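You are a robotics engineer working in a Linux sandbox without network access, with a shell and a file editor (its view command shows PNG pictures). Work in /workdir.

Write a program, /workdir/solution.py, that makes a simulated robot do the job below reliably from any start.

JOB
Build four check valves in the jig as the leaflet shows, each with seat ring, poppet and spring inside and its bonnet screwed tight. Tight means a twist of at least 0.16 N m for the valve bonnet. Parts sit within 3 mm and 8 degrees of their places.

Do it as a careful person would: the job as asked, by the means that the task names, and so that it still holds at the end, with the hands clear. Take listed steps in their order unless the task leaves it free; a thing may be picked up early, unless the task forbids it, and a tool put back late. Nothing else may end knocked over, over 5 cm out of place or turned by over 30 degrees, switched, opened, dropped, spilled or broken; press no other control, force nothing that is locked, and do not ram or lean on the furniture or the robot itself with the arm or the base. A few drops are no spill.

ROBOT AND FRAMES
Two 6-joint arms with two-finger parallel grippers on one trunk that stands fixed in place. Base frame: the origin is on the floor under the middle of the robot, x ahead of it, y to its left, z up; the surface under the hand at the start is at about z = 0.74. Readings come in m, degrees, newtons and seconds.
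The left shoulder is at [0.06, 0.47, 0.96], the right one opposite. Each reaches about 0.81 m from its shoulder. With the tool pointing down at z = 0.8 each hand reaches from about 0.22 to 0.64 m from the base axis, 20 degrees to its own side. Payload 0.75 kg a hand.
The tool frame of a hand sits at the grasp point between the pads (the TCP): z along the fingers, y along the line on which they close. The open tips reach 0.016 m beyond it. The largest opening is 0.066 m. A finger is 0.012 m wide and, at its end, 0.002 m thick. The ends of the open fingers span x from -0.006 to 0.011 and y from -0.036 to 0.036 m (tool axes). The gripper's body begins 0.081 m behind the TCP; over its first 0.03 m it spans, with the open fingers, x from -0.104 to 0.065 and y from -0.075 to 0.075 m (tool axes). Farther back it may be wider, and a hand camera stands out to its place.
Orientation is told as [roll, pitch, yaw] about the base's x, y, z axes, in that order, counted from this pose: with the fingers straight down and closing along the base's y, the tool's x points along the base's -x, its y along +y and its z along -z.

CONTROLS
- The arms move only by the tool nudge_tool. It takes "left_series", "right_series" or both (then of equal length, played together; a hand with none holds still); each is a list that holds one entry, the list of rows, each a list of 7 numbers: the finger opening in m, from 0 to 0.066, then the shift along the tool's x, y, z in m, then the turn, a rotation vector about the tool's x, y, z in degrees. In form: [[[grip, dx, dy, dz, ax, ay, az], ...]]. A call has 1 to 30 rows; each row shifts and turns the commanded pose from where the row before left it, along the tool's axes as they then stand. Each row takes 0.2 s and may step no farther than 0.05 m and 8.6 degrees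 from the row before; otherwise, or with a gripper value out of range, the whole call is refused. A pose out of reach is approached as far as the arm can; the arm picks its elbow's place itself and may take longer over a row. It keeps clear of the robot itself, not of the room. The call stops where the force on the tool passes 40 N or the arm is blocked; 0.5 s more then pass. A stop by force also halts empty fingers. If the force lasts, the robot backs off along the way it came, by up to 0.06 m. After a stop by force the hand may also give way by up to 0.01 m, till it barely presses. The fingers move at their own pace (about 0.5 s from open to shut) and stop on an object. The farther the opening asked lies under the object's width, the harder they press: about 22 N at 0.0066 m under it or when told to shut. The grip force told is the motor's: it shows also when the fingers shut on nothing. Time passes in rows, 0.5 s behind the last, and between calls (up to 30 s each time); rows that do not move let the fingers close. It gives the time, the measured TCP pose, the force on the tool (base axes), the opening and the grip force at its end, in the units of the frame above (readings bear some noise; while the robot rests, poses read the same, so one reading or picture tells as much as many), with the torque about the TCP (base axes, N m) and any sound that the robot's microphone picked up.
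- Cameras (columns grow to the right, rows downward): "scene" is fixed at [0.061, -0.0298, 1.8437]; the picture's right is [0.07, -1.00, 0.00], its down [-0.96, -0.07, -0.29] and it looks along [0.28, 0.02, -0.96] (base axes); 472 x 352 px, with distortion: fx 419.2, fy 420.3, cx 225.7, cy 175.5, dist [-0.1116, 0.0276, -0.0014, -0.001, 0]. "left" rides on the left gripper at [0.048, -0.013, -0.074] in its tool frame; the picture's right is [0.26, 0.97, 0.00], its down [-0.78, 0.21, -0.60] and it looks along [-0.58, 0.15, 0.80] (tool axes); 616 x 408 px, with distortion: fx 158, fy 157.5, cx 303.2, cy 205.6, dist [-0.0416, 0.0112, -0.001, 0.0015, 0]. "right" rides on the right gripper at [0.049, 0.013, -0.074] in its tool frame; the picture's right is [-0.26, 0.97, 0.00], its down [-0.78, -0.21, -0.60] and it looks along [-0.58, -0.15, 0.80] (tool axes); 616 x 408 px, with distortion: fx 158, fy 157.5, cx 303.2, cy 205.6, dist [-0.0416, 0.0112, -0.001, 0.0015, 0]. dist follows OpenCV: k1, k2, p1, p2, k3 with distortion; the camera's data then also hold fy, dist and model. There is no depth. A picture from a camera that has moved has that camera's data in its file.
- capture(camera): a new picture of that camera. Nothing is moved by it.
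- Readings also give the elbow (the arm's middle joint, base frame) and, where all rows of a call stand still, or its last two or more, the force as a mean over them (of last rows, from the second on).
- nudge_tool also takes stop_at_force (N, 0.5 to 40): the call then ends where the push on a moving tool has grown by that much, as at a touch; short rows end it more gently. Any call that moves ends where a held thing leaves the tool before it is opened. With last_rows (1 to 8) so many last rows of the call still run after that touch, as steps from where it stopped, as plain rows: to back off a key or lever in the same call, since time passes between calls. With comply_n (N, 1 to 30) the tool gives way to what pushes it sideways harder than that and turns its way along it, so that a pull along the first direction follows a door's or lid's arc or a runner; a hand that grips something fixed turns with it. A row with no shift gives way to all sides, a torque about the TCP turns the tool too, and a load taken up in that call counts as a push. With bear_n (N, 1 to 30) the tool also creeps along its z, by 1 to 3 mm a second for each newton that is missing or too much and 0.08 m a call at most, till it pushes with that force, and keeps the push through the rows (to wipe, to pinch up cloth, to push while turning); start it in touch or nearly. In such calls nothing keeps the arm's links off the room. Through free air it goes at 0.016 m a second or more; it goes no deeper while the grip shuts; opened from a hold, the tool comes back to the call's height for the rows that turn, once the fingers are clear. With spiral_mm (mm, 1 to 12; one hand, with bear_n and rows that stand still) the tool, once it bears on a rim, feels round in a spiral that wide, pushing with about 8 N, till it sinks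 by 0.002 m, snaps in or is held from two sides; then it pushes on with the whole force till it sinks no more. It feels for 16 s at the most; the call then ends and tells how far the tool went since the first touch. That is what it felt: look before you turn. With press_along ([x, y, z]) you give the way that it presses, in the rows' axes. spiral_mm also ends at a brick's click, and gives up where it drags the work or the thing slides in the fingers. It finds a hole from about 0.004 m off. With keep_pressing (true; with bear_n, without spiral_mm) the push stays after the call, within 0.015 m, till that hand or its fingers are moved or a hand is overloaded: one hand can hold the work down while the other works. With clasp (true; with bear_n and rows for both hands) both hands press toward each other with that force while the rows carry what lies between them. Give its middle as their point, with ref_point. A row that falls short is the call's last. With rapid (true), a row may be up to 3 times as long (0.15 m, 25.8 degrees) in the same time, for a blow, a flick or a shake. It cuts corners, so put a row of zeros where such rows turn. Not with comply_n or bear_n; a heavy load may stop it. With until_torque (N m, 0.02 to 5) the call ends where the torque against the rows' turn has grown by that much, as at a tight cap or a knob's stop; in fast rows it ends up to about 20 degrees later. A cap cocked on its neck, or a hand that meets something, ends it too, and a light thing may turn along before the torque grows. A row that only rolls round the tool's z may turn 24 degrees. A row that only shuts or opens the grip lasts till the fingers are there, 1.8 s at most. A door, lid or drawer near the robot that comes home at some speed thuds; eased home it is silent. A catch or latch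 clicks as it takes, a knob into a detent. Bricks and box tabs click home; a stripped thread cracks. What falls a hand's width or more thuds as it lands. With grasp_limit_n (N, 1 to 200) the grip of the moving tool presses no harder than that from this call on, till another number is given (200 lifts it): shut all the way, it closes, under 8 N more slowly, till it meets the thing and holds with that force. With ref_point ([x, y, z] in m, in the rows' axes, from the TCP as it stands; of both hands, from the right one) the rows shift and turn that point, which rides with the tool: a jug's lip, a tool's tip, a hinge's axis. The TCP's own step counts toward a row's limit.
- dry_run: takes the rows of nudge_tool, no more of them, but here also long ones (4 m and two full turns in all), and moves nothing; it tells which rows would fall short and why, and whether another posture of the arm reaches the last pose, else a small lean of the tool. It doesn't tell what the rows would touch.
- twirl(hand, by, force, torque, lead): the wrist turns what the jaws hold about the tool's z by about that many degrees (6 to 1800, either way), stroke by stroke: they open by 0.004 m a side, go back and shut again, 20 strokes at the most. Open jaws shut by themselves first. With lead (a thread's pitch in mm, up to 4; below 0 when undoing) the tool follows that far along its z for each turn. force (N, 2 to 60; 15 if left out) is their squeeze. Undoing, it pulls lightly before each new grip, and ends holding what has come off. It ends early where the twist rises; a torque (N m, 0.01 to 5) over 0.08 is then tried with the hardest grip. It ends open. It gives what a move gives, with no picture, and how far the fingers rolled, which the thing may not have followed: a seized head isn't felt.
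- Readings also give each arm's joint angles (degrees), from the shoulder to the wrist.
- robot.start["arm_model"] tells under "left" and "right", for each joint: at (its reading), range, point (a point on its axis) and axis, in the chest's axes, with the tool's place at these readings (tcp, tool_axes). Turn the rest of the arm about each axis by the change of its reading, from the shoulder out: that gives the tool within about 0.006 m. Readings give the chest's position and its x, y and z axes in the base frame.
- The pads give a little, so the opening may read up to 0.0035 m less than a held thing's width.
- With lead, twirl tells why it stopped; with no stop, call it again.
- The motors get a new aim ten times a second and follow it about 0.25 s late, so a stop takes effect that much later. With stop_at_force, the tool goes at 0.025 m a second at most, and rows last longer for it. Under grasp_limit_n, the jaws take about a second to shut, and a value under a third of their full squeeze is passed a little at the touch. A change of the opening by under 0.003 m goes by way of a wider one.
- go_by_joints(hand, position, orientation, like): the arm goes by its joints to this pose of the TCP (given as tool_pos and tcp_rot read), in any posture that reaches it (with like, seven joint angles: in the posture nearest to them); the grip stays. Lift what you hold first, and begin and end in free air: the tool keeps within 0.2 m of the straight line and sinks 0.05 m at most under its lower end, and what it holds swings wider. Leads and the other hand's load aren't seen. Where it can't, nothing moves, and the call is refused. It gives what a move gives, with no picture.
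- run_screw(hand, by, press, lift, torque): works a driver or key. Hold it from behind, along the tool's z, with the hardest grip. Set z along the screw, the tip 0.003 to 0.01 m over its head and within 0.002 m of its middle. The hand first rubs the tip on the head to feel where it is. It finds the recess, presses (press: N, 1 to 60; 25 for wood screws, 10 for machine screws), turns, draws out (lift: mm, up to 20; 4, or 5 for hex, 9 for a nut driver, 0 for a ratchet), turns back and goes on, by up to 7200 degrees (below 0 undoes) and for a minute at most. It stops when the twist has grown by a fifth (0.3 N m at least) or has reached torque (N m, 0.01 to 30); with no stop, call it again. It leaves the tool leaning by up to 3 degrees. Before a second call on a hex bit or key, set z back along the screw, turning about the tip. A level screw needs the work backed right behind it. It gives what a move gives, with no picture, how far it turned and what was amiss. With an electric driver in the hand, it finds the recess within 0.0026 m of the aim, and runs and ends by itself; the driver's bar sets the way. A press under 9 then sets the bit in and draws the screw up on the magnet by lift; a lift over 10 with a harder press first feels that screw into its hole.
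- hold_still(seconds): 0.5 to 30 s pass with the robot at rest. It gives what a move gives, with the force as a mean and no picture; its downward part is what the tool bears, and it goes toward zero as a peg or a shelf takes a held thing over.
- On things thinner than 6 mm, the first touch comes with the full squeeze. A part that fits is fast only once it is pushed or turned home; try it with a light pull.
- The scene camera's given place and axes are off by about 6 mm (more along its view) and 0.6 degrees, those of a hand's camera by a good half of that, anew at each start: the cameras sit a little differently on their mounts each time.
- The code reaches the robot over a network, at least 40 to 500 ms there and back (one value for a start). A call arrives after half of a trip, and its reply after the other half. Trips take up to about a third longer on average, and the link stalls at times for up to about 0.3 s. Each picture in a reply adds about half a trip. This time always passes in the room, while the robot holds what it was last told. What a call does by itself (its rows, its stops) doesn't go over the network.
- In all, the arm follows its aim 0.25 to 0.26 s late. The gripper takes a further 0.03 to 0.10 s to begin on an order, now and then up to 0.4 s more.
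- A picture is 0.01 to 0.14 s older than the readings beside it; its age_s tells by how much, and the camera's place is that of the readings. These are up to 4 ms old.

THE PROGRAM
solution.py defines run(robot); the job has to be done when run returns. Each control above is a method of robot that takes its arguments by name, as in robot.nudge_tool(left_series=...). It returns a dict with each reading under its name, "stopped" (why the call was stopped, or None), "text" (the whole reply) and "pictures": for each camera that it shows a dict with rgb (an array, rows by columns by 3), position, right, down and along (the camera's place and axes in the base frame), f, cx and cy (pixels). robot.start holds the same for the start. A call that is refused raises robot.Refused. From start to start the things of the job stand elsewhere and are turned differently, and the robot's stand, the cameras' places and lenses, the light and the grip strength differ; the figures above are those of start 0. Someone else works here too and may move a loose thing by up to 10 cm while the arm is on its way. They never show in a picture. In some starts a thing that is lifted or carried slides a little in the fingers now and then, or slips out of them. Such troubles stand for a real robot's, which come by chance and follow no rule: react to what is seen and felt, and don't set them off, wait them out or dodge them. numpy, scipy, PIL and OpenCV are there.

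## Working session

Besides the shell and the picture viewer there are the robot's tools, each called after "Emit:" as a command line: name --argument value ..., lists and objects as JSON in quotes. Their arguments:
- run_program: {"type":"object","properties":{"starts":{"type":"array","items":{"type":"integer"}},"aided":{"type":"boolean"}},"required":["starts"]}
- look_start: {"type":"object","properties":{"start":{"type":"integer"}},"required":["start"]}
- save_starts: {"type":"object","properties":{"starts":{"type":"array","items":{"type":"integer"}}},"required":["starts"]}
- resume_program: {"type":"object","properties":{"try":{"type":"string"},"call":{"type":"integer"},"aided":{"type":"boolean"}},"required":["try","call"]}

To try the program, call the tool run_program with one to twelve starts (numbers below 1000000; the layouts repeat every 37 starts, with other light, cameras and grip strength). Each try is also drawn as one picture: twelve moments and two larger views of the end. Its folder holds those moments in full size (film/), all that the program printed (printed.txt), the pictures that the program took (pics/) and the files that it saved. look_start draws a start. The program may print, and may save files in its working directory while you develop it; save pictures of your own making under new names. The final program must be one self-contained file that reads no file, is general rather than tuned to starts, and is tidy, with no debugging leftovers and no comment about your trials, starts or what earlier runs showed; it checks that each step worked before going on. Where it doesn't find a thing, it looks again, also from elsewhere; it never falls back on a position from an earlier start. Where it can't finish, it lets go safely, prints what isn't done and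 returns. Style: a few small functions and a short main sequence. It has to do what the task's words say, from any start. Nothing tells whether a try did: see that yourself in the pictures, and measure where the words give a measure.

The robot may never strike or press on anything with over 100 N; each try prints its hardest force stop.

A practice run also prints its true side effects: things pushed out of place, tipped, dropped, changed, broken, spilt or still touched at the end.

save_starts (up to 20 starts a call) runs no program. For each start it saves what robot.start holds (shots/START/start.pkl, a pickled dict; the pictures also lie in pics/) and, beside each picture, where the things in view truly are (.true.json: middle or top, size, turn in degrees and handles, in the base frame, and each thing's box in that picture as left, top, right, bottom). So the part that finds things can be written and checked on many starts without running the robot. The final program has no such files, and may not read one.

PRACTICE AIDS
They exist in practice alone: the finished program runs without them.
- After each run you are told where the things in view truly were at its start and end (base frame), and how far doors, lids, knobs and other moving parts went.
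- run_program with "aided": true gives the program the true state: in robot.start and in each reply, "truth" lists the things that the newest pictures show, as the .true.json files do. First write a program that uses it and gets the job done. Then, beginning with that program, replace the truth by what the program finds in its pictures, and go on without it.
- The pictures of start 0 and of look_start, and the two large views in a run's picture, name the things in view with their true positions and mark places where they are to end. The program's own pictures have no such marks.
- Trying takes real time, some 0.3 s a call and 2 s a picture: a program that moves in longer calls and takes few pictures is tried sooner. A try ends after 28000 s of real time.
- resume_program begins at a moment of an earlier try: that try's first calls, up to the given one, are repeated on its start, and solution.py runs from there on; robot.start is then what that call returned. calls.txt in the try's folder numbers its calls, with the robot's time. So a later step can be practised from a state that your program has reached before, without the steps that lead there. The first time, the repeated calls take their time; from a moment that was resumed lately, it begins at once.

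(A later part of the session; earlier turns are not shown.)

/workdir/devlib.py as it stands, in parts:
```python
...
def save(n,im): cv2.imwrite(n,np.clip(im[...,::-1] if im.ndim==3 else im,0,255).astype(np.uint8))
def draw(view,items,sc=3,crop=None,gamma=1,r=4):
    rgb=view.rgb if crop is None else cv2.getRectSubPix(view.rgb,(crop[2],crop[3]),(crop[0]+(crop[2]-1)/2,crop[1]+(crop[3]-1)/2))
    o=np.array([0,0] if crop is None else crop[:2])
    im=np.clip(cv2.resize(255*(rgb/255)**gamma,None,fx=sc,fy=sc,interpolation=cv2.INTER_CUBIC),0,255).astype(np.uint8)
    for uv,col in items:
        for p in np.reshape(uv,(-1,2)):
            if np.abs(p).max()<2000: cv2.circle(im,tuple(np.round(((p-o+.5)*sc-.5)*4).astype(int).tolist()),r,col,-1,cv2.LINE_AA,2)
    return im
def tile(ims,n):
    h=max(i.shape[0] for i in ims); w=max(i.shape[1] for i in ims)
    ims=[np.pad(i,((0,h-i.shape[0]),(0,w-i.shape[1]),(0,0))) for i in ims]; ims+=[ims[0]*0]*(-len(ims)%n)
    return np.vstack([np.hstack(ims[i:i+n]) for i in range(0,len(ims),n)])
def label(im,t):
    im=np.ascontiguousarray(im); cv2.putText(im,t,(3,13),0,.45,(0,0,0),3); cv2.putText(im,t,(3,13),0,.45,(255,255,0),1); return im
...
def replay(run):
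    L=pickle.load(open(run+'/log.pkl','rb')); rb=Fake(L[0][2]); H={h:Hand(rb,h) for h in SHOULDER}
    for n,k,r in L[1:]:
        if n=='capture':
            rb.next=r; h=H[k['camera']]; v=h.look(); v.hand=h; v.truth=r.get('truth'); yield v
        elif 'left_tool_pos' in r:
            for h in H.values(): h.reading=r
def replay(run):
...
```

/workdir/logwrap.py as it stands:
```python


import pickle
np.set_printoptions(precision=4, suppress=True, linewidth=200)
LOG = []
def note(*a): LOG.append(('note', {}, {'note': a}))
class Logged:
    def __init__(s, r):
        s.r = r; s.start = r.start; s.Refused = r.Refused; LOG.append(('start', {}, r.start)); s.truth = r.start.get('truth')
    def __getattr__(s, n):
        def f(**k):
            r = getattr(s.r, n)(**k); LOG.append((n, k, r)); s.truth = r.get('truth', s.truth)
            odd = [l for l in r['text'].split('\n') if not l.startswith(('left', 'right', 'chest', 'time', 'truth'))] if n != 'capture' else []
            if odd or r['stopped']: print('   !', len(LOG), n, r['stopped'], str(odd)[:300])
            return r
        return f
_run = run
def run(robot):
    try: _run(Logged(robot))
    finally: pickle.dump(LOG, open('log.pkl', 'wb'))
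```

View /workdir/v/a.png

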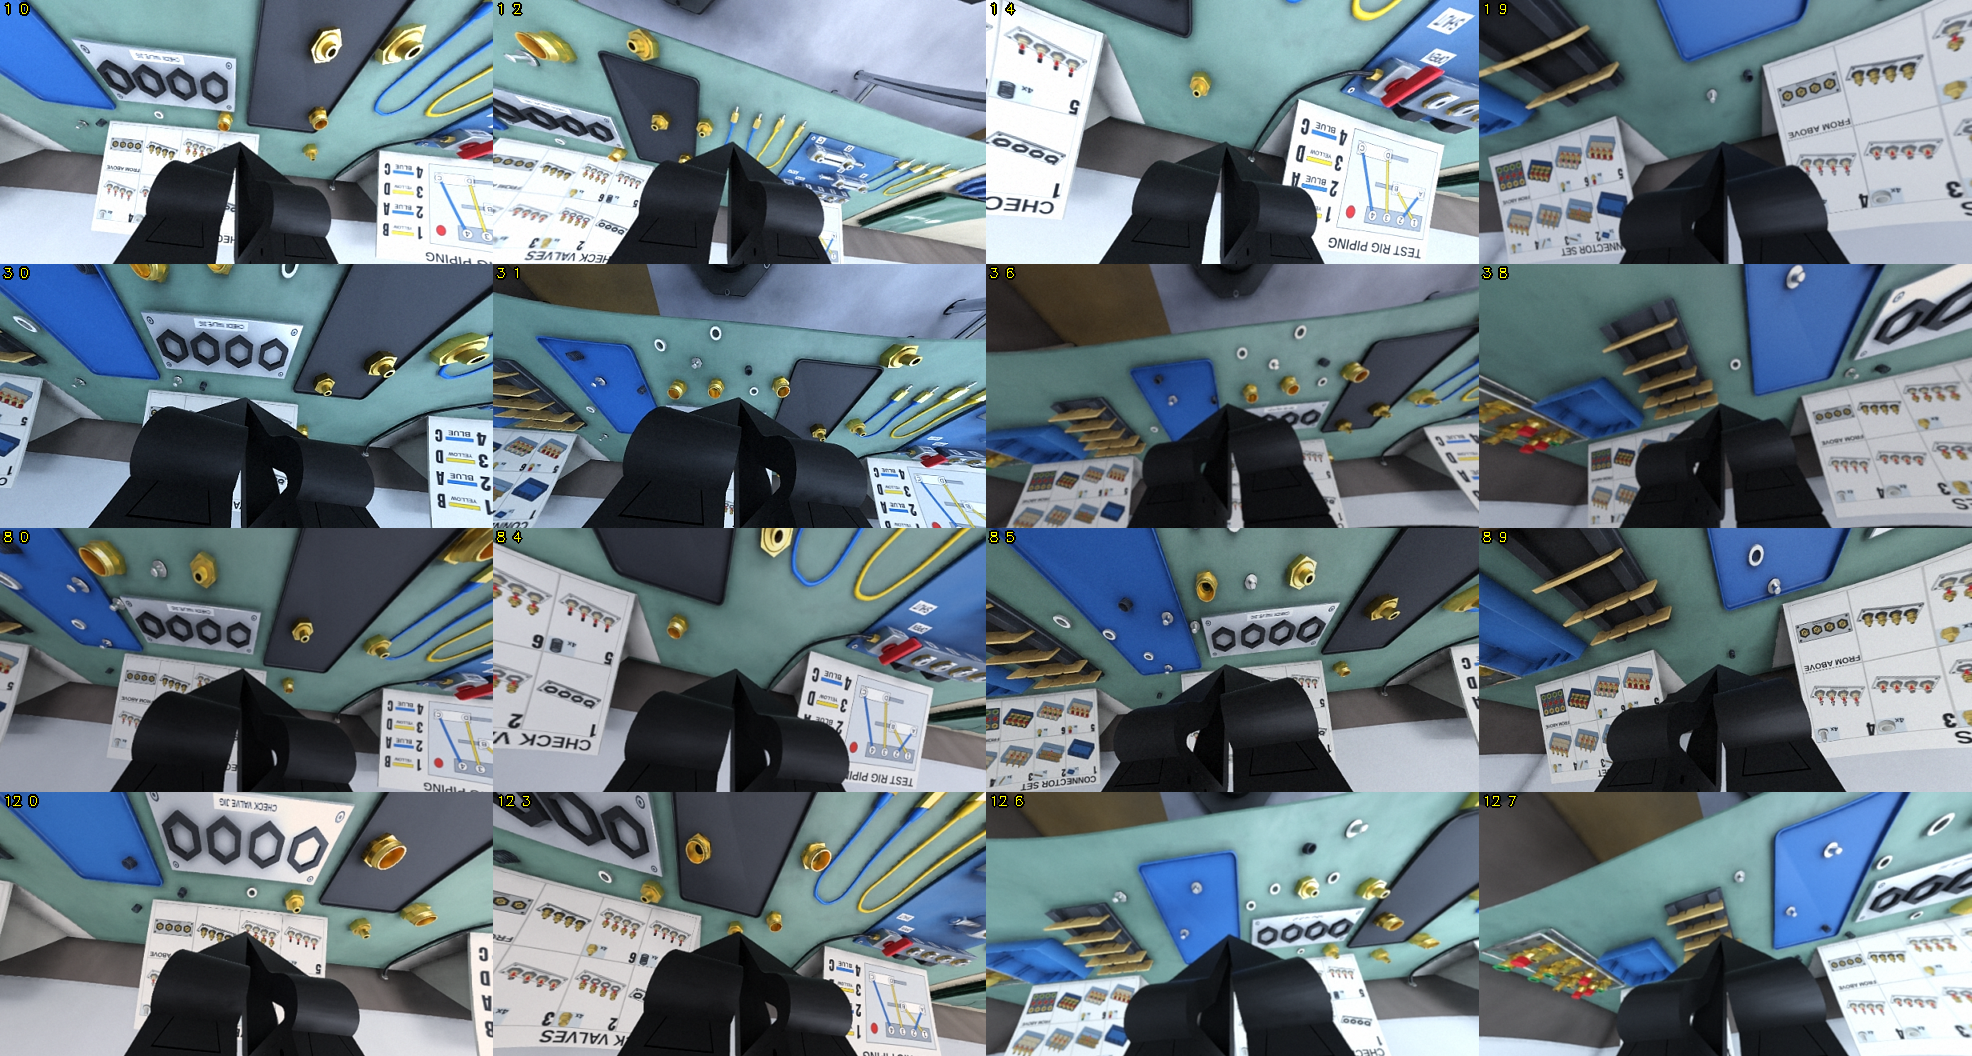

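```bash
cd /workdir && ls && cat mk.sh && cat src/a_geometry.py src/b_view.py
```

```text
armdev.py
base.py
devlib.py
e1.py
e2.py
e3.py
e4.py
e5.py
fitbox.py
kin.py
lib.py
logwrap.py
mk.sh
pics
plot.py
runs
shots
solution.py
src
start0
t1.pkl
t1.py
t10.py
t11.py
t12.py
t13.py
t14.py
t15.py
t16.py
t2.pkl
t2.py
t3.py
t4.pkl
t4.py
t5.py
t6.py
t7.py
t8.py
t9.py
up.py
v
vis.py
#!/bin/bash
cat src/[a-y]_*.py $1 logwrap.py > solution.py
import cv2
import numpy as np
from scipy.spatial.transform import Rotation

MM = 1e-3
UP = np.array([0.0, 0.0, 1.0])
TABLE = 0.74
SHOULDER = {"left": np.array([0.06, 0.47, 0.96]), "right": np.array([0.06, -0.47, 0.96])}
UPPER_ARM, ELBOW_BEND, FOREARM, WRIST = np.hypot(0.06, 0.3), np.arctan2(0.06, 0.3), 0.3, 0.1994
FINGERS_DOWN = np.diag([-1.0, 1.0, -1.0])


class Stuck(Exception):
    """A step that could not be done."""


# ---------------------------------------------------------------- geometry

def frame(position=(0, 0, 0), turn=(0, 0, 0)):
    """A 4 x 4 pose from a position and a rotation vector."""
    pose = np.eye(4)
    pose[:3, :3], pose[:3, 3] = cv2.Rodrigues(np.array(turn, float))[0], position
    return pose


def vector(pose):
    return np.r_[pose[:3, 3], Rotation.from_matrix(pose[:3, :3]).as_rotvec()]


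def at(pose, points):
    return np.asarray(points) @ pose[:3, :3].T + pose[:3, 3]


inv = np.linalg.inv
norm = np.linalg.norm


def unit(v):
    return v / np.maximum(norm(v, axis=-1, keepdims=True), 1e-12)


def between(a, b, metres, degrees):
    """Poses from a (left out) to b in even steps no longer than given."""
    d = vector(inv(a) @ b)
    n = int(max(1, np.ceil(norm(d[:3]) / metres), np.ceil(np.degrees(norm(d[3:])) / degrees)))
    return [a @ frame(d[:3] * k / n, d[3:] * k / n) for k in range(1, n + 1)]


def leaning(position, lean, heading):
    """A tool pose with level closing line whose fingers lean out towards heading (degrees)."""
    pose = frame(position)
    pose[:3, :3] = Rotation.from_euler("yz", [-lean, heading], degrees=True).as_matrix() @ FINGERS_DOWN
    return pose


def forward(side, joints):
    pose = frame(SHOULDER[side])
    for angle, axis, link in zip(joints, (2, 1, 1, 2, 1, 2), ([0, 0, 0], [0, 0, 0], [0.06, 0, 0.3],
                                                              [0, 0, FOREARM], [0, 0, 0], [0, 0, 0])):
        pose = pose @ frame(link, np.eye(3)[axis] * angle)
    return pose @ frame([0, 0, WRIST])


def inverse(side, pose):
    """The six joint angles, elbow up, that bring the tool to a pose."""
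    wrist = pose[:3, 3] - WRIST * pose[:3, 2] - SHOULDER[side]
    out, span, waist = np.hypot(*wrist[:2]), norm(wrist), np.arctan2(wrist[1], wrist[0])
    upper = np.arctan2(out, wrist[2]) - np.arccos(
        np.clip((UPPER_ARM ** 2 + span ** 2 - FOREARM ** 2) / (2 * UPPER_ARM * span), -1, 1))
    fore = np.arctan2(out - UPPER_ARM * np.sin(upper), wrist[2] - UPPER_ARM * np.cos(upper))
    rest = Rotation.from_euler("ZY", [waist, fore]).inv() * Rotation.from_matrix(pose[:3, :3])
    return np.r_[waist, upper - ELBOW_BEND, fore - upper + ELBOW_BEND, rest.as_euler("ZYZ")]


def least_squares(errors, x, spread, prior=0, scale=None, rounds=3):
    """Gauss-Newton with a normal prior; errors beyond scale count less. Gives x and its information."""
    for _ in range(rounds):
        e = errors(x)
        slope = np.array([(errors(x + d) - e) / 1e-6 for d in np.eye(len(x)) * 1e-6])
        weighted = slope if scale is None else slope / (1 + (e / scale) ** 2)
        information = weighted @ slope.T + np.diag(np.power(spread, -2.0))
        x = x - np.linalg.solve(information, weighted @ e + (x - prior) / np.square(spread))
    return x, information


# ---------------------------------------------------------------- pictures and edge models

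class View:
    """A hand camera's picture, the camera's pose, and the pixels that show nothing useful."""

    def __init__(self, picture, pose):
        self.rgb, self.pose = picture["rgb"].astype(np.float32), pose
        self.focal = np.array([picture["f"], picture["fy"]])
        self.centre = np.array([picture["cx"], picture["cy"]])
        self.lens = np.array(picture["dist"], float)
        self.hidden = np.zeros(self.rgb.shape[:2], np.uint8)

    def pixel(self, points, pose=None):
        """Where points show that are given in the world, or in a frame with this pose in the camera's."""
        p = at(inv(self.pose) if pose is None else pose, points)
        x, y = np.moveaxis(np.clip(p[..., :2] / np.maximum(p[..., 2:], MM), -3, 3), -1, 0)
        (k1, k2, p1, p2), r = self.lens[:4], x * x + y * y
        bend = 1 + k1 * r + k2 * r * r
        return self.centre + self.focal * np.stack([x * bend + 2 * p1 * x * y + p2 * (r + 2 * x * x),
                                                    y * bend + 2 * p2 * x * y + p1 * (r + 2 * y * y)], -1)

    def shows(self, pixels):
        i = np.round(pixels).astype(int)
        inside = np.clip(i, 3, np.array(self.hidden.shape[::-1]) - 4)
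        return (i == inside).all(-1) & (self.hidden[inside[..., 1], inside[..., 0]] == 0)

    def hide(self, points, pose=None, margin=2):
        hull = cv2.convexHull(np.round(self.pixel(points, pose)).astype(np.int32))
        cv2.fillConvexPoly(self.hidden, hull, 1)
        cv2.polylines(self.hidden, [hull], True, 1, 2 * margin + 1)

    def normals(self, edges, pose):
        """The pixels of edge points and the outward direction across the edge at each."""
        pixels = self.pixel(edges[:, :3], pose)
        along = unit(self.pixel(edges[:, :3] + 1e-4 * edges[:, 3:6], pose) - pixels)
        outward = self.pixel(edges[:, :3] + 1e-4 * edges[:, 6:9], pose) - pixels
        across = np.c_[along[:, 1], -along[:, 0]]
        return pixels, across * np.where((outward * across).sum(1) < 0, -1, 1)[:, None]


def sample(image, pixels):
    pixels = pixels.astype(np.float32)
    return cv2.remap(image, pixels[..., 0], pixels[..., 1], cv2.INTER_CUBIC, borderMode=cv2.BORDER_REPLICATE)


def steps_across(image, pixels, across, reach):
    """Offsets up to reach pixels along each direction, and the image's rise per pixel there."""
    offsets = np.arange(-reach - 1, reach + 1.1, 0.5)
    line = sample(image, pixels[:, None] + across[:, None] * offsets[:, None])
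    return offsets[1:-1], line[:, 2:] - line[:, :-2]


def nearest_step(offsets, strength):
    """For each line the offset and strength of the strongest step, near ones preferred."""
    before, here, after = strength[:, :-2], strength[:, 1:-1], strength[:, 2:]
    peaks = here * (here >= before) * (here >= after)
    k = np.arange(len(here)), np.argmax(peaks * np.exp(-(offsets[1:-1] / offsets[-2]) ** 2), 1)
    fine = (before[k] - after[k]) / np.minimum(before[k] - 2 * here[k] + after[k], -1e-6)
    return offsets[1:-1][k[1]] + np.clip(fine / 4, -0.25, 0.25), peaks[k]


def line(a, b, outward, count):
    """Edge points (place, direction, outward side) on a straight edge given in mm."""
    a, b = np.array(a) * MM, np.array(b) * MM
    return np.c_[np.linspace(a, b, count), np.tile(np.r_[unit(b - a), outward], (count, 1))]


class Shape:
    """A solid of round (48-sided) and six-sided pieces; each is a loop of (radius, height) in mm."""

    def __init__(self, *pieces):
        self.edges = np.vstack([self.edges_of(sides, np.array(loop) * MM) for sides, loop in pieces])
        self.points = self.edges[:, :3]
        self.sections = []
        for sides, loop in pieces:
            section = np.zeros((260, 160), np.uint8)
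            cv2.fillPoly(section, [np.round(np.array(loop) * 64).astype(np.int32)], 1, shift=4)
            self.sections.append((sides, cv2.erode(section, np.ones((3, 3))) > 0))

    @staticmethod
    def edges_of(sides, loop):
        """Rows of place, direction, the two faces' normals and kind (0 smooth, 1 ridge, 2 groove)."""
        angle = np.arange(sides) * 2 * np.pi / sides
        out, round_ = np.c_[np.cos(angle), np.sin(angle), 0 * angle], np.c_[-np.sin(angle), np.cos(angle), 0 * angle]
        half, run = np.tan(np.pi / sides), np.roll(loop, -1, 0) - loop
        faces = [dz * out - dr * UP for dr, dz in unit(run)]
        rows = []
        for j, (r, z) in enumerate(loop):
            ridge = run[j - 1, 0] * run[j, 1] > run[j - 1, 1] * run[j, 0]
            for f in (np.linspace(-0.8, 0.8, 8) if sides == 6 else [0]) if r else []:
                rows.append(np.c_[r * (out + f * half * round_) + z * UP, round_, faces[j - 1], faces[j],
                                  np.full(sides, 1 if ridge else 2)])
            count = int(run[j, 1] / (1.3 * MM))
            for f in (np.arange(count) + 0.5) / max(count, 1):
                corner, (r1, z1) = out + half * round_, loop[j] + f * run[j]
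                rows.append(np.c_[r1 * corner + z1 * UP, unit(run[j, 0] * corner + run[j, 1] * UP), faces[j],
                                  np.roll(faces[j], -1, 0), np.full(sides, sides == 6)])
        return np.vstack(rows)

    def blocks(self, points, direction):
        """Which rays from these points along these directions run into the solid."""
        p = points[:, None] + unit(direction)[:, None] * (np.arange(1, 60, 1.3) * MM)[:, None]
        x, y, row = np.abs(p[..., 0]), np.abs(p[..., 1]), np.clip(p[..., 2] * 4000 + 0.5, -1, 259).astype(int)
        hit = np.zeros(len(points), bool)
        for sides, section in self.sections:
            radius = np.maximum(x, 0.5 * x + 0.866 * y) if sides == 6 else np.hypot(x, y)
            hit |= (section[row, np.minimum(radius * 4000 + 0.5, 159).astype(int)] & (p[..., 2] > 0)).any(1)
        return hit

    def seen_from(self, eye):
        """The edges in sight (place, direction, outward side), and which of them lie on the outline."""
        e = self.edges
        first, second = (((eye - e[:, :3]) * e[:, k:k + 3]).sum(1) > 0 for k in (6, 9))
        keep = np.where(first ^ second, e[:, 12] < 2, first & (e[:, 12] > 0))
        keep[keep] = ~self.blocks(e[keep, :3], eye - e[keep, :3])
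        e, rim = e[keep], (first ^ second)[keep]
        return np.c_[e[:, :6], e[:, 6:9] + e[:, 9:12]], rim & ~self.blocks(e[:, :3], e[:, :3] - eye)
```

```bash
cd /workdir && cat src/c_hand.py src/d_calibrate.py
```

```text
# ---------------------------------------------------------------- the arms

OPEN = 0.066
FINGER_EDGES = np.vstack([line((-2, 0.4, 13), (-23.4, 6.3, -46), (-1, 0, 0), 30),
                          line((0, 0.1, 16), (7, 0.1, 16), (0, 0, 1), 6),
                          line((9.2, 3.9, 13), (18, 22.2, -30), (1, 1, 0), 26),
                          line((8.6, 4.9, -32), (10.3, 5.8, -41), (-1, 0, 0), 5),
                          line((11, 7.2, -54.8), (17, 7.2, -54.8), (0, 0, 1), 6)])
FINGER_BLOCKS = np.array([[(-1, 0, 16), (8.5, 0, 16), (-1, 2.6, 16), (8.6, 2.6, 16),
                           (-25, 6.5, -50), (-25, 30, -50), (20, 6, -42), (20.5, 27.5, -42)],
                          [(20, 6, -41), (20, 31, -41), (28, 7, -48), (28, 34, -48),
                           (-26, 7, -53), (-20, 8, -80), (30, 7, -75), (30, 45, -75)]]) * MM
TIP = np.array([3.7, 0, 16]) * MM


def both_fingers(points, opening):
    """Rows that start with a point on one finger, for both fingers at this opening."""
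    moved = points + np.eye(points.shape[-1])[1] * opening / 2
    return np.concatenate([moved, moved * np.resize([1, -1, 1], points.shape[-1])])


class Hand:
    """One arm. Its poses are true ones: the readings corrected by what its camera has seen."""

    def __init__(self, robot, side):
        self.robot, self.side, self.sign = robot, side, 1 if side == "left" else -1
        self.reading, self.grip = robot.start, OPEN
        self.aim = self.read_pose()
        self.told_mount = inv(self.aim) @ self.camera_pose(robot.start["pictures"][side])
        self.mount = frame([0.049, -0.013 * self.sign, -0.074])
        self.mount[:3, :3] = self.told_mount[:3, :3]
        self.bend, self.fix = np.zeros(9), np.eye(4)
        self.sag = np.radians([0, -1.4, 0, 0, 0, 0])
        self.friction, self.sliding = np.radians([0.2, 1.25, 0.2, 0.2, 0.2, 0.2]), np.zeros(6)

    @staticmethod
    def camera_pose(picture):
        pose = frame(picture["position"])
        pose[:3, :3] = Rotation.from_matrix(np.c_[picture["right"], picture["down"], picture["along"]]).as_matrix()
        return pose

    def read(self, name):
        return np.array(self.reading[f"{self.side}_{name}"])

    def read_pose(self):
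        pose = frame(self.read("tool_pos"))
        pose[:3, :3] = Rotation.from_euler("xyz", self.read("tcp_rot"), degrees=True).as_matrix() @ FINGERS_DOWN
        return pose

    def model(self, joints, bend):
        """The tool's pose at these joint readings, given the joints' offsets and the shoulder's."""
        return frame(bend[6:]) @ forward(self.side, joints + bend[:6])

    def joints_for(self, pose):
        return inverse(self.side, inv(self.fix @ frame(self.bend[6:])) @ pose) - self.bend[:6]

    @property
    def joints(self):
        return inverse(self.side, self.read_pose())

    @property
    def pose(self):
        return self.fix @ self.model(self.joints, self.bend)

    def look(self):
        picture = self.robot.capture(camera=self.side)["pictures"][self.side]
        joints = inverse(self.side, self.camera_pose(picture) @ inv(self.told_mount))
        view = View(picture, self.fix @ self.model(joints, self.bend) @ self.mount)
        view.joints, view.opening = joints, float(self.read("gripper_width"))
        self.hide_fingers(view)
        return view

    def hide_fingers(self, view):
        view.hidden[:] = 0
        view.hidden[340:] = 1
        for block in both_fingers(FINGER_BLOCKS, view.opening):
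            view.hide(block, inv(self.mount))

    def send(self, aims, rests=0, **options):
        """Step the commanded pose through these aims, then rest for some rows."""
        rows = []
        for aim in aims:
            for pose in between(self.aim, aim, 0.048, 8.4):
                step = vector(inv(self.aim) @ pose)
                rows.append([self.grip, *step[:3].tolist(), *np.degrees(step[3:]).tolist()])
                self.aim = pose
        rows += [[self.grip, 0, 0, 0, 0, 0, 0]] * rests
        for first in range(0, len(rows), 30):
            self.reading = self.robot.nudge_tool(**{f"{self.side}_series": [rows[first:first + 30]]}, **options)

    def jump(self, pose):
        """Go by the joints through free air, which also tells the commanded pose exactly."""
        self.aim = forward(self.side, self.joints_for(pose) + self.sag)
        angles = Rotation.from_matrix(self.aim[:3, :3] @ FINGERS_DOWN).as_euler("xyz", degrees=True)
        self.reading = self.robot.go_by_joints(hand=self.side, position=self.aim[:3, 3].tolist(),
                                               orientation=angles.tolist())

    def move(self, *goals, learn=0.5, rests=0, pace=0.02, **options):
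        """Go straight from goal to goal, each joint led by what its friction holds it back."""
        joints, last, aims = self.joints, self.pose, []
        for goal in goals:
            for last in between(last, goal, pace, 6):
                wanted = self.joints_for(last)
                change = np.degrees(wanted - joints) / [0.03, 0.1, 0.15, 0.15, 0.15, 0.15]
                joints, self.sliding = wanted, np.clip(self.sliding + change, -1, 1)
                aims.append(forward(self.side, joints + self.sag + self.sliding * self.friction))
        self.send(aims, rests, **options)
        self.sag = self.sag + learn * np.clip(joints - self.joints, -0.03, 0.03)

    def settle(self, goal, level=0.7 * MM, height=1.5 * MM, tries=8):
        """Move until the fingertips are that near to where the goal puts them."""
        for _ in range(tries):
            self.move(goal)
            miss = at(self.pose, TIP) - at(goal, TIP)
            if norm(miss[:2]) < level and abs(miss[2]) < height:
                return True
        return False

    def set_grip(self, opening, **options):
        self.grip = float(opening)
        self.send([], 3, **options)


# ---------------------------------------------------------------- the jig, and calibration by it

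PLATE = TABLE + 9 * MM
NEST = Shape((6, [(25.1, 0), (25.1, 10.4), (16.9, 10.4), (16.9, 0)]))
NESTS = np.outer([-1.5, -0.5, 0.5, 1.5], [65 * MM, 0, 0])
PLATE_EDGES = np.vstack([line((-130, 50 * s, 0), (130, 50 * s, 0), (0, -s, 0), 45) for s in (-1, 1)]
                        + [line((135.7 * s, -46, 0), (135.7 * s, 46, 0), (-s, 0, 0), 16) for s in (-1, 1)])


def follow(view, image, edges_at, pose_of, spread, reaches, least):
    """Fit x so that edges, placed in the camera's frame by pose_of(x), lie on rises of the image.

    Gives x, its information and the share of the edge points that found their rise."""
    x = np.zeros(len(spread))
    for reach in reaches:
        edges = edges_at(pose_of(x))
        if len(edges) < 20:
            return x, np.diag(np.power(spread, -2.0)), 0
        pixels, across = view.normals(edges, pose_of(x))
        offset, rise = nearest_step(*steps_across(image, pixels, across, reach))
        weight, found = np.clip(rise / least - 0.5, 0, 1) * 3 / reach, pixels + across * offset[:, None]

        def errors(y):
            return weight * ((view.pixel(edges[:, :3], pose_of(y)) - found) * across).sum(1)
        x, information = least_squares(errors, x, spread, scale=0.6)
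    return x, information, np.mean((weight > 0) & (np.abs(errors(x)) < 0.6 * weight))


def calibrate_mount(hand, views):
    """Find where the camera sits on the gripper from the outline of the open, dark fingers."""
    edges, mount = both_fingers(FINGER_EDGES, views[0].opening), hand.mount
    brightest = np.max([view.rgb.max(2) for view in views], 0)
    x, _, share = follow(views[0], np.sqrt(brightest), lambda pose: edges,
                         lambda x: inv(frame(x[:3]) @ mount @ frame(turn=x[3:])),
                         [4 * MM] * 3 + [0.006] * 3, (14, 10, 6, 4, 2, 2), 0.7)
    hand.mount = frame(x[:3]) @ mount @ frame(turn=x[3:])
    return share


def jig_edges(view, pose):
    """The edges between the dark nests, the bright plate and the table that this view shows."""
    eye, edges = inv(pose)[:3, 3], [PLATE_EDGES]
    for nest in NESTS:
        seen, outline = NEST.seen_from(eye - nest)
        edges.append(seen[outline] + np.r_[nest, np.zeros(6)])
    edges = np.vstack(edges)
    return edges[view.shows(view.pixel(edges[:, :3], pose)) & (at(pose, edges[:, :3])[:, 2] > 0.02)]


def track_jig(view, pose, reaches=(4, 2, 1.5), spread=(3 * MM, 0.01)):
    """The jig's pose in the camera's frame, refined from a guess, with information and share found."""
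    x, information, share = follow(view, view.rgb[..., 0], lambda p: jig_edges(view, p),
                                   lambda x: frame(x[:3], x[3:]) @ pose, np.repeat(spread, 3), reaches, 12)
    return frame(x[:3], x[3:]) @ pose, information, share


def find_jig(view):
    """Look for four dark rings in a row; give the jig's pose in the camera's frame, or None."""
    grid = np.stack(np.meshgrid(np.arange(0.33, 0.7, 2 * MM), np.arange(-0.36, 0.32, 2 * MM), PLATE + 5 * MM), -1)[:, :, 0]
    radius = np.hypot(*np.mgrid[-17:18, -17:18]) * 2
    likeness = cv2.matchTemplate(sample(view.rgb[..., 0], view.pixel(grid)),
                                 np.float32(np.abs(radius - 22) > 6.5), cv2.TM_CCOEFF_NORMED)
    peaks = (likeness == cv2.dilate(likeness, np.ones((15, 15)))) & (likeness > 0.3)
    rings, score, best = grid[17:-17, 17:-17][peaks], likeness[peaks], (0, None)
    for a in rings:
        for b in rings[(np.abs(rings - a - [0, 0.195, 0]) < 0.04).all(1)]:
            gaps = norm(np.linspace(a, b, 4)[:, None] - rings, axis=2)
            if gaps.min(1).max() < 7 * MM:
                best = max(best, (score[gaps.argmin(1)].sum(), rings[gaps.argmin(1)]), key=lambda c: c[0])
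    if best[1] is None:
        return None
    guess = inv(view.pose) @ frame(np.r_[best[1].mean(0)[:2], PLATE], [0, 0, np.pi / 2])
    x, _ = least_squares(lambda x: (view.pixel(NESTS + 5 * MM * UP, frame(x[:3], x[3:]) @ guess)
                                    - view.pixel(best[1])).ravel(), np.zeros(6), [0.02] * 3 + [0.07] * 3)
    pose, _, share = track_jig(view, frame(x[:3], x[3:]) @ guess, (8, 8, 5, 3, 2, 1.5), (0.02, 0.1))
    return pose if share > 0.6 else None


def bearing(hand, point):
    """The direction from a hand's shoulder to a point, in degrees."""
    dx, dy = (point - SHOULDER[hand.side])[:2]
    return np.degrees(np.arctan2(dy, dx))


def tips_at(point, lean, heading):
    return leaning(point, lean, heading) @ frame(-TIP)


def fit_arms(sightings, jig):
    """Fit each arm's bends, and the jig's place, to where the cameras saw the jig."""
    hands = list(dict.fromkeys(hand for hand, *_ in sightings))

    def jig_pose(x):
        return frame([x[0], x[1], PLATE], x[2] * UP)

    def errors(x):
        bends = dict(zip(hands, x[3:].reshape(-1, 9)))
        return np.concatenate([weight @ vector(inv(hand.model(joints, bends[hand]) @ hand.mount) @ jig_pose(x) @ inv(seen))
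                               for hand, joints, seen, weight in sightings])
    x, _ = least_squares(errors, np.r_[jig[:2, 3], vector(jig)[5], np.concatenate([h.bend for h in hands])],
                         np.r_[1e3, 1e3, 1e3, np.tile([0.02, 0.02, 0.03, 0.05, 0.05, 0.05, 2 * MM, 2 * MM, 3 * MM], len(hands))],
                         scale=3)
    for hand, bend in zip(hands, x[3:].reshape(-1, 9)):
        hand.bend, hand.fix = bend, np.eye(4)
    return jig_pose(x)


def sighting(hand, view, guess, reaches=(8, 5, 3, 2, 1.5)):
    seen, information, share = track_jig(view, guess, reaches, (8 * MM, 0.03))
    spread = inv(information) + np.diag(np.repeat([0.7 * MM, 0.004], 3)) ** 2
    return [(hand, view.joints, seen, np.linalg.cholesky(inv(spread)).T)] if share > 0.55 else []


def calibrate(hand, sightings):
    """Find the jig with this hand's camera and view it from several postures. Gives the jig's pose."""
    s, views = hand.sign, []
    for x, y, lean in ((0.42, 0.07, 35), (0.47, 0.12, 40), (0.38, 0.02, 30), (0.4, 0.16, 45)):
        hand.move(tips_at([x, y * s, 0.93], lean, -25 * s), rests=1)
        views.append(hand.look())
        seen = find_jig(views[-1])
        if seen is not None:
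            break
    else:
        raise Stuck("the jig is not to be seen")
    sightings += sighting(hand, views[-1], seen)
    jig = fit_arms(sightings, views[-1].pose @ seen)
    for back, side, height, lean, heading in ((0.05, 0.06, 0.15, 30, -45), (0.02, 0.1, 0.14, 32, -75), (0.04, 0.05, 0.12, 35, -15),
                                              (0.15, 0.2, 0.15, 45, -25), (0.06, 0.16, 0.13, 25, -40), (0.03, 0.07, 0.11, 30, -45)):
        hand.move(tips_at(jig[:3, 3] + [-back, side * s, height], lean, heading * s), rests=1)
        views.append(hand.look())
        sightings += sighting(hand, views[-1], inv(views[-1].pose) @ jig)
        jig = fit_arms(sightings, jig)
    if calibrate_mount(hand, views) < 0.5 or sum(h is hand for h, *_ in sightings) < 4:
        raise Stuck(f"the {hand.side} camera could not be calibrated")
    return fit_arms(sightings, jig)
```

```bash
cd /workdir && cat logwrap.py devlib.py e4.py e5.py t14.py
```

```text
import pickle
np.set_printoptions(precision=4, suppress=True, linewidth=200)
LOG = []
def note(*a): LOG.append(('note', {}, {'note': a}))
class Logged:
    def __init__(s, r):
        s.r = r; s.start = r.start; s.Refused = r.Refused; LOG.append(('start', {}, r.start)); s.truth = r.start.get('truth')
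    def __getattr__(s, n):
        def f(**k):
            r = getattr(s.r, n)(**k); LOG.append((n, k, r)); s.truth = r.get('truth', s.truth)
            odd = [l for l in r['text'].split('\n') if not l.startswith(('left', 'right', 'chest', 'time', 'truth'))] if n != 'capture' else []
            if odd or r['stopped']: print('   !', len(LOG), n, r['stopped'], str(odd)[:300])
            return r
        return f
_run = run
def run(robot):
    try: _run(Logged(robot))
    finally: pickle.dump(LOG, open('log.pkl', 'wb'))
import glob,pickle,json,sys
for _f in sorted(glob.glob('/workdir/src/[a-y]_*.py')): exec(compile(open(_f).read(),_f,'exec'))
np.set_printoptions(precision=4,suppress=True,linewidth=200)
def save(n,im): cv2.imwrite(n,np.clip(im[...,::-1] if im.ndim==3 else im,0,255).astype(np.uint8))
def draw(view,items,sc=3,crop=None,gamma=1,r=4):
    rgb=view.rgb if crop is None else cv2.getRectSubPix(view.rgb,(crop[2],crop[3]),(crop[0]+(crop[2]-1)/2,crop[1]+(crop[3]-1)/2))
    o=np.array([0,0] if crop is None else crop[:2])
    im=np.clip(cv2.resize(255*(rgb/255)**gamma,None,fx=sc,fy=sc,interpolation=cv2.INTER_CUBIC),0,255).astype(np.uint8)
    for uv,col in items:
        for p in np.reshape(uv,(-1,2)):
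            if np.abs(p).max()<2000: cv2.circle(im,tuple(np.round(((p-o+.5)*sc-.5)*4).astype(int).tolist()),r,col,-1,cv2.LINE_AA,2)
    return im
def tile(ims,n):
    h=max(i.shape[0] for i in ims); w=max(i.shape[1] for i in ims)
    ims=[np.pad(i,((0,h-i.shape[0]),(0,w-i.shape[1]),(0,0))) for i in ims]; ims+=[ims[0]*0]*(-len(ims)%n)
    return np.vstack([np.hstack(ims[i:i+n]) for i in range(0,len(ims),n)])
def label(im,t):
    im=np.ascontiguousarray(im); cv2.putText(im,t,(3,13),0,.45,(0,0,0),3); cv2.putText(im,t,(3,13),0,.45,(255,255,0),1); return im
class Fake:
    def __init__(s,start): s.start=start; s.next=None
    def capture(s,camera): return s.next
def replay(run):
    L=pickle.load(open(run+'/log.pkl','rb')); rb=Fake(L[0][2]); H={h:Hand(rb,h) for h in SHOULDER}
    for n,k,r in L[1:]:
        if n=='capture':
            rb.next=r; h=H[k['camera']]; v=h.look(); v.hand=h; v.truth=r.get('truth'); yield v
        elif 'left_tool_pos' in r:
            for h in H.values(): h.reading=r
def replay(run):
    L=pickle.load(open(run+'/log.pkl','rb')); rb=Fake(L[0][2]); H={h:Hand(rb,h) for h in SHOULDER}; tag=None; jig=None
    cal=[r['note'] for n,k,r in L if n=='note' and r['note'][0]=='cal']
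    if cal:
        for s,(b,m) in cal[0][1].items(): H[s].bend,H[s].mount=b,m
        jig=cal[0][2]
    for i,(n,k,r) in enumerate(L):
        if n=='note': tag=r['note']
        elif n=='capture':
            rb.next=r; h=H[k['camera']]; v=h.look(); v.hand=h; v.truth=r.get('truth'); v.tag=tag; v.jig=jig; v.i=i; tag=None; yield v
        elif 'left_tool_pos' in r:
            for h in H.values(): h.reading=r
def feasible(hand,pose):
    q=np.degrees(hand.joints_for(pose)); w=pose[:3,3]-WRIST*pose[:3,2]-SHOULDER[hand.side]
    return norm(w)<.585 and q[1]<66 and q[4]>15
def park(h): h.move(tips_at([.33,.36*h.sign,.97],0,-20*h.sign))
def setup(robot):
    H={s:Hand(robot,s) for s in SHOULDER}; S=[]
    for h in H.values(): h.jump(tips_at([.33,.36*h.sign,.97],0,-20*h.sign))
    for h in H.values(): jig=calibrate(h,S); park(h)
    print('jig',vector(jig),len(S))
    for h in H.values(): print(np.degrees(h.bend[:6]).round(2),h.bend[6:]*1e3)
    for h,j,seen,w in S:
        C=h.model(j,h.bend)@h.mount; T=jig@inv(seen)@inv(h.mount); M=h.model(j,h.bend); print(h.side,((at(T,TIP)-at(M,TIP))*1e3).round(1),np.degrees(vector(T@inv(M))[3:]).round(2))
    return H,jig
GR={'valve body':(.020,.030,.05),'seat ring':(.0055,.021,.038),'poppet':(.018,.009,.03),'valve spring':(.014,.016,.034),'valve bonnet':(.010,.034,.054)}
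def run(robot):
    truth=robot.start['truth']; truth=truth['things'] if isinstance(truth,dict) else truth
    H,jig=setup(robot); note('cal',{s:(h.bend,h.mount) for s,h in H.items()},jig)
    truth=truth+[dict(name='valve bonnet',centre=[.383,.126,.763],yaw=169,foot_top_z=[.74,.786])]
    for side,k,lean in (('left',2,25),('left',16,20),('left',6,25),('right',4,20),('right',9,25),('right',15,25)):
        h=H[side]; t=truth[k]; z,w,op=GR[t['name']]; foot=np.r_[t['centre'][:2],t['foot_top_z'][0]]; p=foot+z*UP; b=bearing(h,p)
        cands=[b+d for d in (0,15,-15,30,-30,45,-45)] if k!=16 else sorted([t['yaw']+30+60*i for i in range(-8,8)],key=lambda a:abs(a-b))
        hd=next(a for a in cands if feasible(h,tips_at(p,lean,a))); print(t['name'],foot,lean,hd)
        h.grip=op
        for d,hh,ll in ((.09,hd,lean),(.045,hd+35,lean+8),(.045,hd-35,lean+8),(.045,hd,lean-8),(.02,hd,lean)):
            h.move(tips_at(p+d*UP,ll,hh),rests=1); note('view',t['name'],foot); h.look()
        h.settle(tips_at(p,lean,hd),1.2*MM); note('view',t['name'],foot); h.look()
        h.set_grip(0); print(' grip',h.read('gripper_width'),h.read('grasp_force')); note('held',t['name'],foot); h.look()
        h.move(tips_at(p+.05*UP,lean,hd),rests=1); note('held',t['name'],foot); h.look(); print(' lifted',h.read('gripper_width'),at(h.pose,TIP)-z*UP,[ (x['centre'],x['foot_top_z'],x['tilt']) for x in robot.truth if x['name']==t['name'] and x['foot_top_z'][0]>.76])
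        h.move(tips_at(p+.01*UP,lean,hd)); h.move(tips_at(p,lean,hd),learn=0); h.set_grip(op); h.move(tips_at(p+.1*UP,lean,hd),rests=1); note('view',t['name'],foot); h.look()
        if k in(6,15): park(h)
def park(h): h.move(tips_at([.33,.36*h.sign,.97],0,-20*h.sign))
def run(robot):
    H={s:Hand(robot,s) for s in SHOULDER}; S=[]
    for h in H.values(): h.jump(tips_at([.33,.36*h.sign,.97],0,-20*h.sign))
    for h in H.values():
        jig=calibrate(h,S); h.grip=0
        for x,y,lean,hd in ((.48,.1,20,-10),(.33,.1,8,-10),(.33,.36,8,0),(.47,.36,15,0),(.61,.36,24,0)):
            h.move(tips_at([x,y*h.sign,.94],lean,hd*h.sign),rests=1); note('survey'); h.look()
        park(h)
    note('cal',{s:(h.bend,h.mount) for s,h in H.items()},jig); print('jig',vector(jig),len(S))
from devlib import *
V={v.i:v for v in replay('runs/009_start0')}
def strength(v,px,ac,R):
    o,g=steps_across(v.rgb,px,ac,R); return o,norm(g,axis=2)
def search(v,S,P,R):
    T=inv(v.pose)@P; e,_=S.seen_from(inv(T)[:3,3]); px,ac=v.normals(e,T); ok=v.shows(px); px,ac=px[ok],ac[ok]
    o,g=strength(v,px,ac,R*1.5); g=np.minimum(g,30)
    sh=np.mgrid[-R:R+1,-R:R+1].reshape(2,-1).T
    gx,gy=[cv2.Sobel(v.rgb,-1,a,b)/8 for a,b in((1,0),(0,1))]
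    uv=px[None]+sh[:,None]; G=norm(sample(gx,uv)*ac[None,:,:1]+sample(gy,uv)*ac[None,:,1:],axis=2); sc=np.minimum(G,20).mean(1); k=sc.argmax()
    z=T[2,3]; return v.pose@frame(np.r_[sh[k]/v.focal*z,0])@T,sc[k]
M={'body':(lambda d:[(6,[(16,0),(16,d[0]),(0,d[0]),(0,0)]),(48,[(d[1],d[0]),(d[1],d[2]),(d[3],d[2]+d[7]),(d[3],40-d[4]),(d[5],40),(d[6],40),(d[6],d[0])])],[12,15,25,14.2,1.5,13.2,11.6,1],[36,39,42,45,48,51,63,96,99,124],[.421,.019,.74],100),
'bonnet':(lambda d:[(6,[(17,0),(17,d[0]),(0,d[0]),(0,0)]),(48,[(d[1],d[0]),(d[1],d[2]-d[7]),(d[8],d[2]),(d[3],d[2]),(d[3],38),(d[4],39.5),(d[5],46),(d[6],46),(d[6],d[0])])],[18,15,23,7.5,8.3,7.3,4.6,2,13],[66,69,72,75,78,81,93,96,105,108,124],[.383,.126,.74],169),
'ring':(lambda d:[(48,[(10.5,0),(10.5,d[2]-d[1]),(10.5-d[1],d[2]),(d[0],d[2]),(d[0],0)])],[6.5,.5,8],[128,131,134,137,140,149],[.562,-.267,.744],0),
'poppet':(lambda d:[(48,[(d[6],0),(10,d[0]),(10,d[1]),(d[2],d[3]),(d[2],26-d[4]),(d[5],26),(0,26),(0,0)])],[1.5,4.5,4.5,6,1.3,3.3,9],[164,167,170,173,176,181,199,202,205,208],[.396,-.092,.74],0),
'spring':(lambda d:[(48,[(d[0],0),(d[0],d[2]),(d[1],d[2]),(d[1],0)])],[8,6,21],[196,199,202,205,208,218,167,170],[.439,-.078,.74],0)}
ims=[]
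for name,(mk,d,ids,p,yaw) in M.items():
    d=np.array(d,float); d0=d.copy(); S=Shape(*mk(d)); obs=[]
    for i in ids:
        v=V[i]; q=np.array(p)+[.006,-.008,0]
        if name=='poppet' and i>190: q=np.array([.389,-.083,.74])+[.006,-.008,0]
        P,sc=max((search(v,S,frame(q,UP*np.radians(yaw+a)),9) for a in ((-8,-4,0,4,8) if yaw else (0,))),key=lambda c:c[1]); obs.append([v,P])
    for R in (3,2,2,1.5,1.5,1.5):
        S=Shape(*mk(d)); dS=[Shape(*mk(d+e)).points for e in np.eye(len(d))*1e-3]; dS=np.array([(a-S.points)/1e-3 if a.shape==S.points.shape else 0*S.points for a in dS]); data=[]
        for v,P in obs:
            T=inv(v.pose)@P; e,rim=S.seen_from(inv(T)[:3,3]); px,ac=v.normals(e,T); ok=v.shows(px)&(rim|(name!='spring')); e,px,ac=e[ok],px[ok],ac[ok]
            idx=[np.argmin(np.abs(S.points-a).sum(1)) for a in e[:,:3]]
            o,b=nearest_step(*strength(v,px,ac,R)); data.append((v,P,idx,px+ac*o[:,None],ac,np.clip(b/15-.3,0,1)))
        n=len(d)
        def f(x):
            pts=S.points+np.tensordot(x[:n],dS,1)
            return np.concatenate([w*((v.pixel(pts[idx],inv(v.pose)@P@frame(y[:3],UP*y[3]))-tg)*ac).sum(1)/.5 for (v,P,idx,tg,ac,w),y in zip(data,x[n:].reshape(-1,4))])
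        x,_=least_squares(f,np.zeros(n+4*len(obs)),np.r_[[.3]*n,np.tile([.003,.003,.002,.05 if yaw else 1e-6],len(obs))],scale=.6)
        d=d+x[:n]
        for o,y in zip(obs,x[n:].reshape(-1,4)): o[1]=o[1]@frame(y[:3],UP*y[3])
    print(name,d.round(2),np.median(np.abs(f(x)))*.5)
    for (v,P) in obs: print('  ',v.i,((P[:3,3]-p)*1e3).round(1),np.degrees(vector(P)[5]).round(1))
    for v,P,idx,tg,ac,w in data[1:6:2]+data[-1:]:
        c=v.pixel(at(P,S.points)); lo,hi=c.min(0),c.max(0); s=int((hi-lo).max()+12); m=((lo+hi-s)/2).astype(int)
        ims.append(draw(v,[(v.pixel(at(P,S.points[idx])),(255,0,0))],330/s,(m[0],m[1],s,s),r=3))
save('v/a.png',tile(ims,4))
```

```bash
cd /workdir && ls runs && cat > t17.py <<'E'
from devlib import *
run=sys.argv[1]
V=[v for v in replay(run) if v.tag and v.tag[0]=='survey']
ims=[label(draw(v,[],1,(0,0,616,345)),str(v.i)) for v in V]
save('v/a.png',tile(ims,3))
print(V[0].truth if not isinstance(V[0].truth,list) else V[0].truth[:3])
print([len(v.truth) for v in V])
E
python t17.py runs/010_start2
```

```text
003_start1
004_start0
005_start0
006_start0
006_start1
007_start0
008_start0
009_start0
010_start1
010_start10
010_start11
010_start12
010_start2
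010_start3
010_start4
010_start5
010_start6
010_start7
010_start8
010_start9
[{'name': 'valve body', 'centre': [0.546, 0.066, 0.76], 'size': [0.032, 0.037, 0.04], 'yaw': -77.0, 'tilt': 0, 'foot_top_z': [0.74, 0.78]}, {'name': 'valve body', 'centre': [0.438, 0.177, 0.764], 'size': [0.032, 0.037, 0.04], 'yaw': 151.0, 'tilt': 0, 'foot_top_z': [0.744, 0.784]}, {'name': 'valve body', 'centre': [0.317, 0.115, 0.76], 'size': [0.032, 0.037, 0.04], 'yaw': -1.0, 'tilt': 0, 'foot_top_z': [0.74, 0.78]}]
[16, 16, 16, 16, 16, 16, 16, 16, 16, 16]
```

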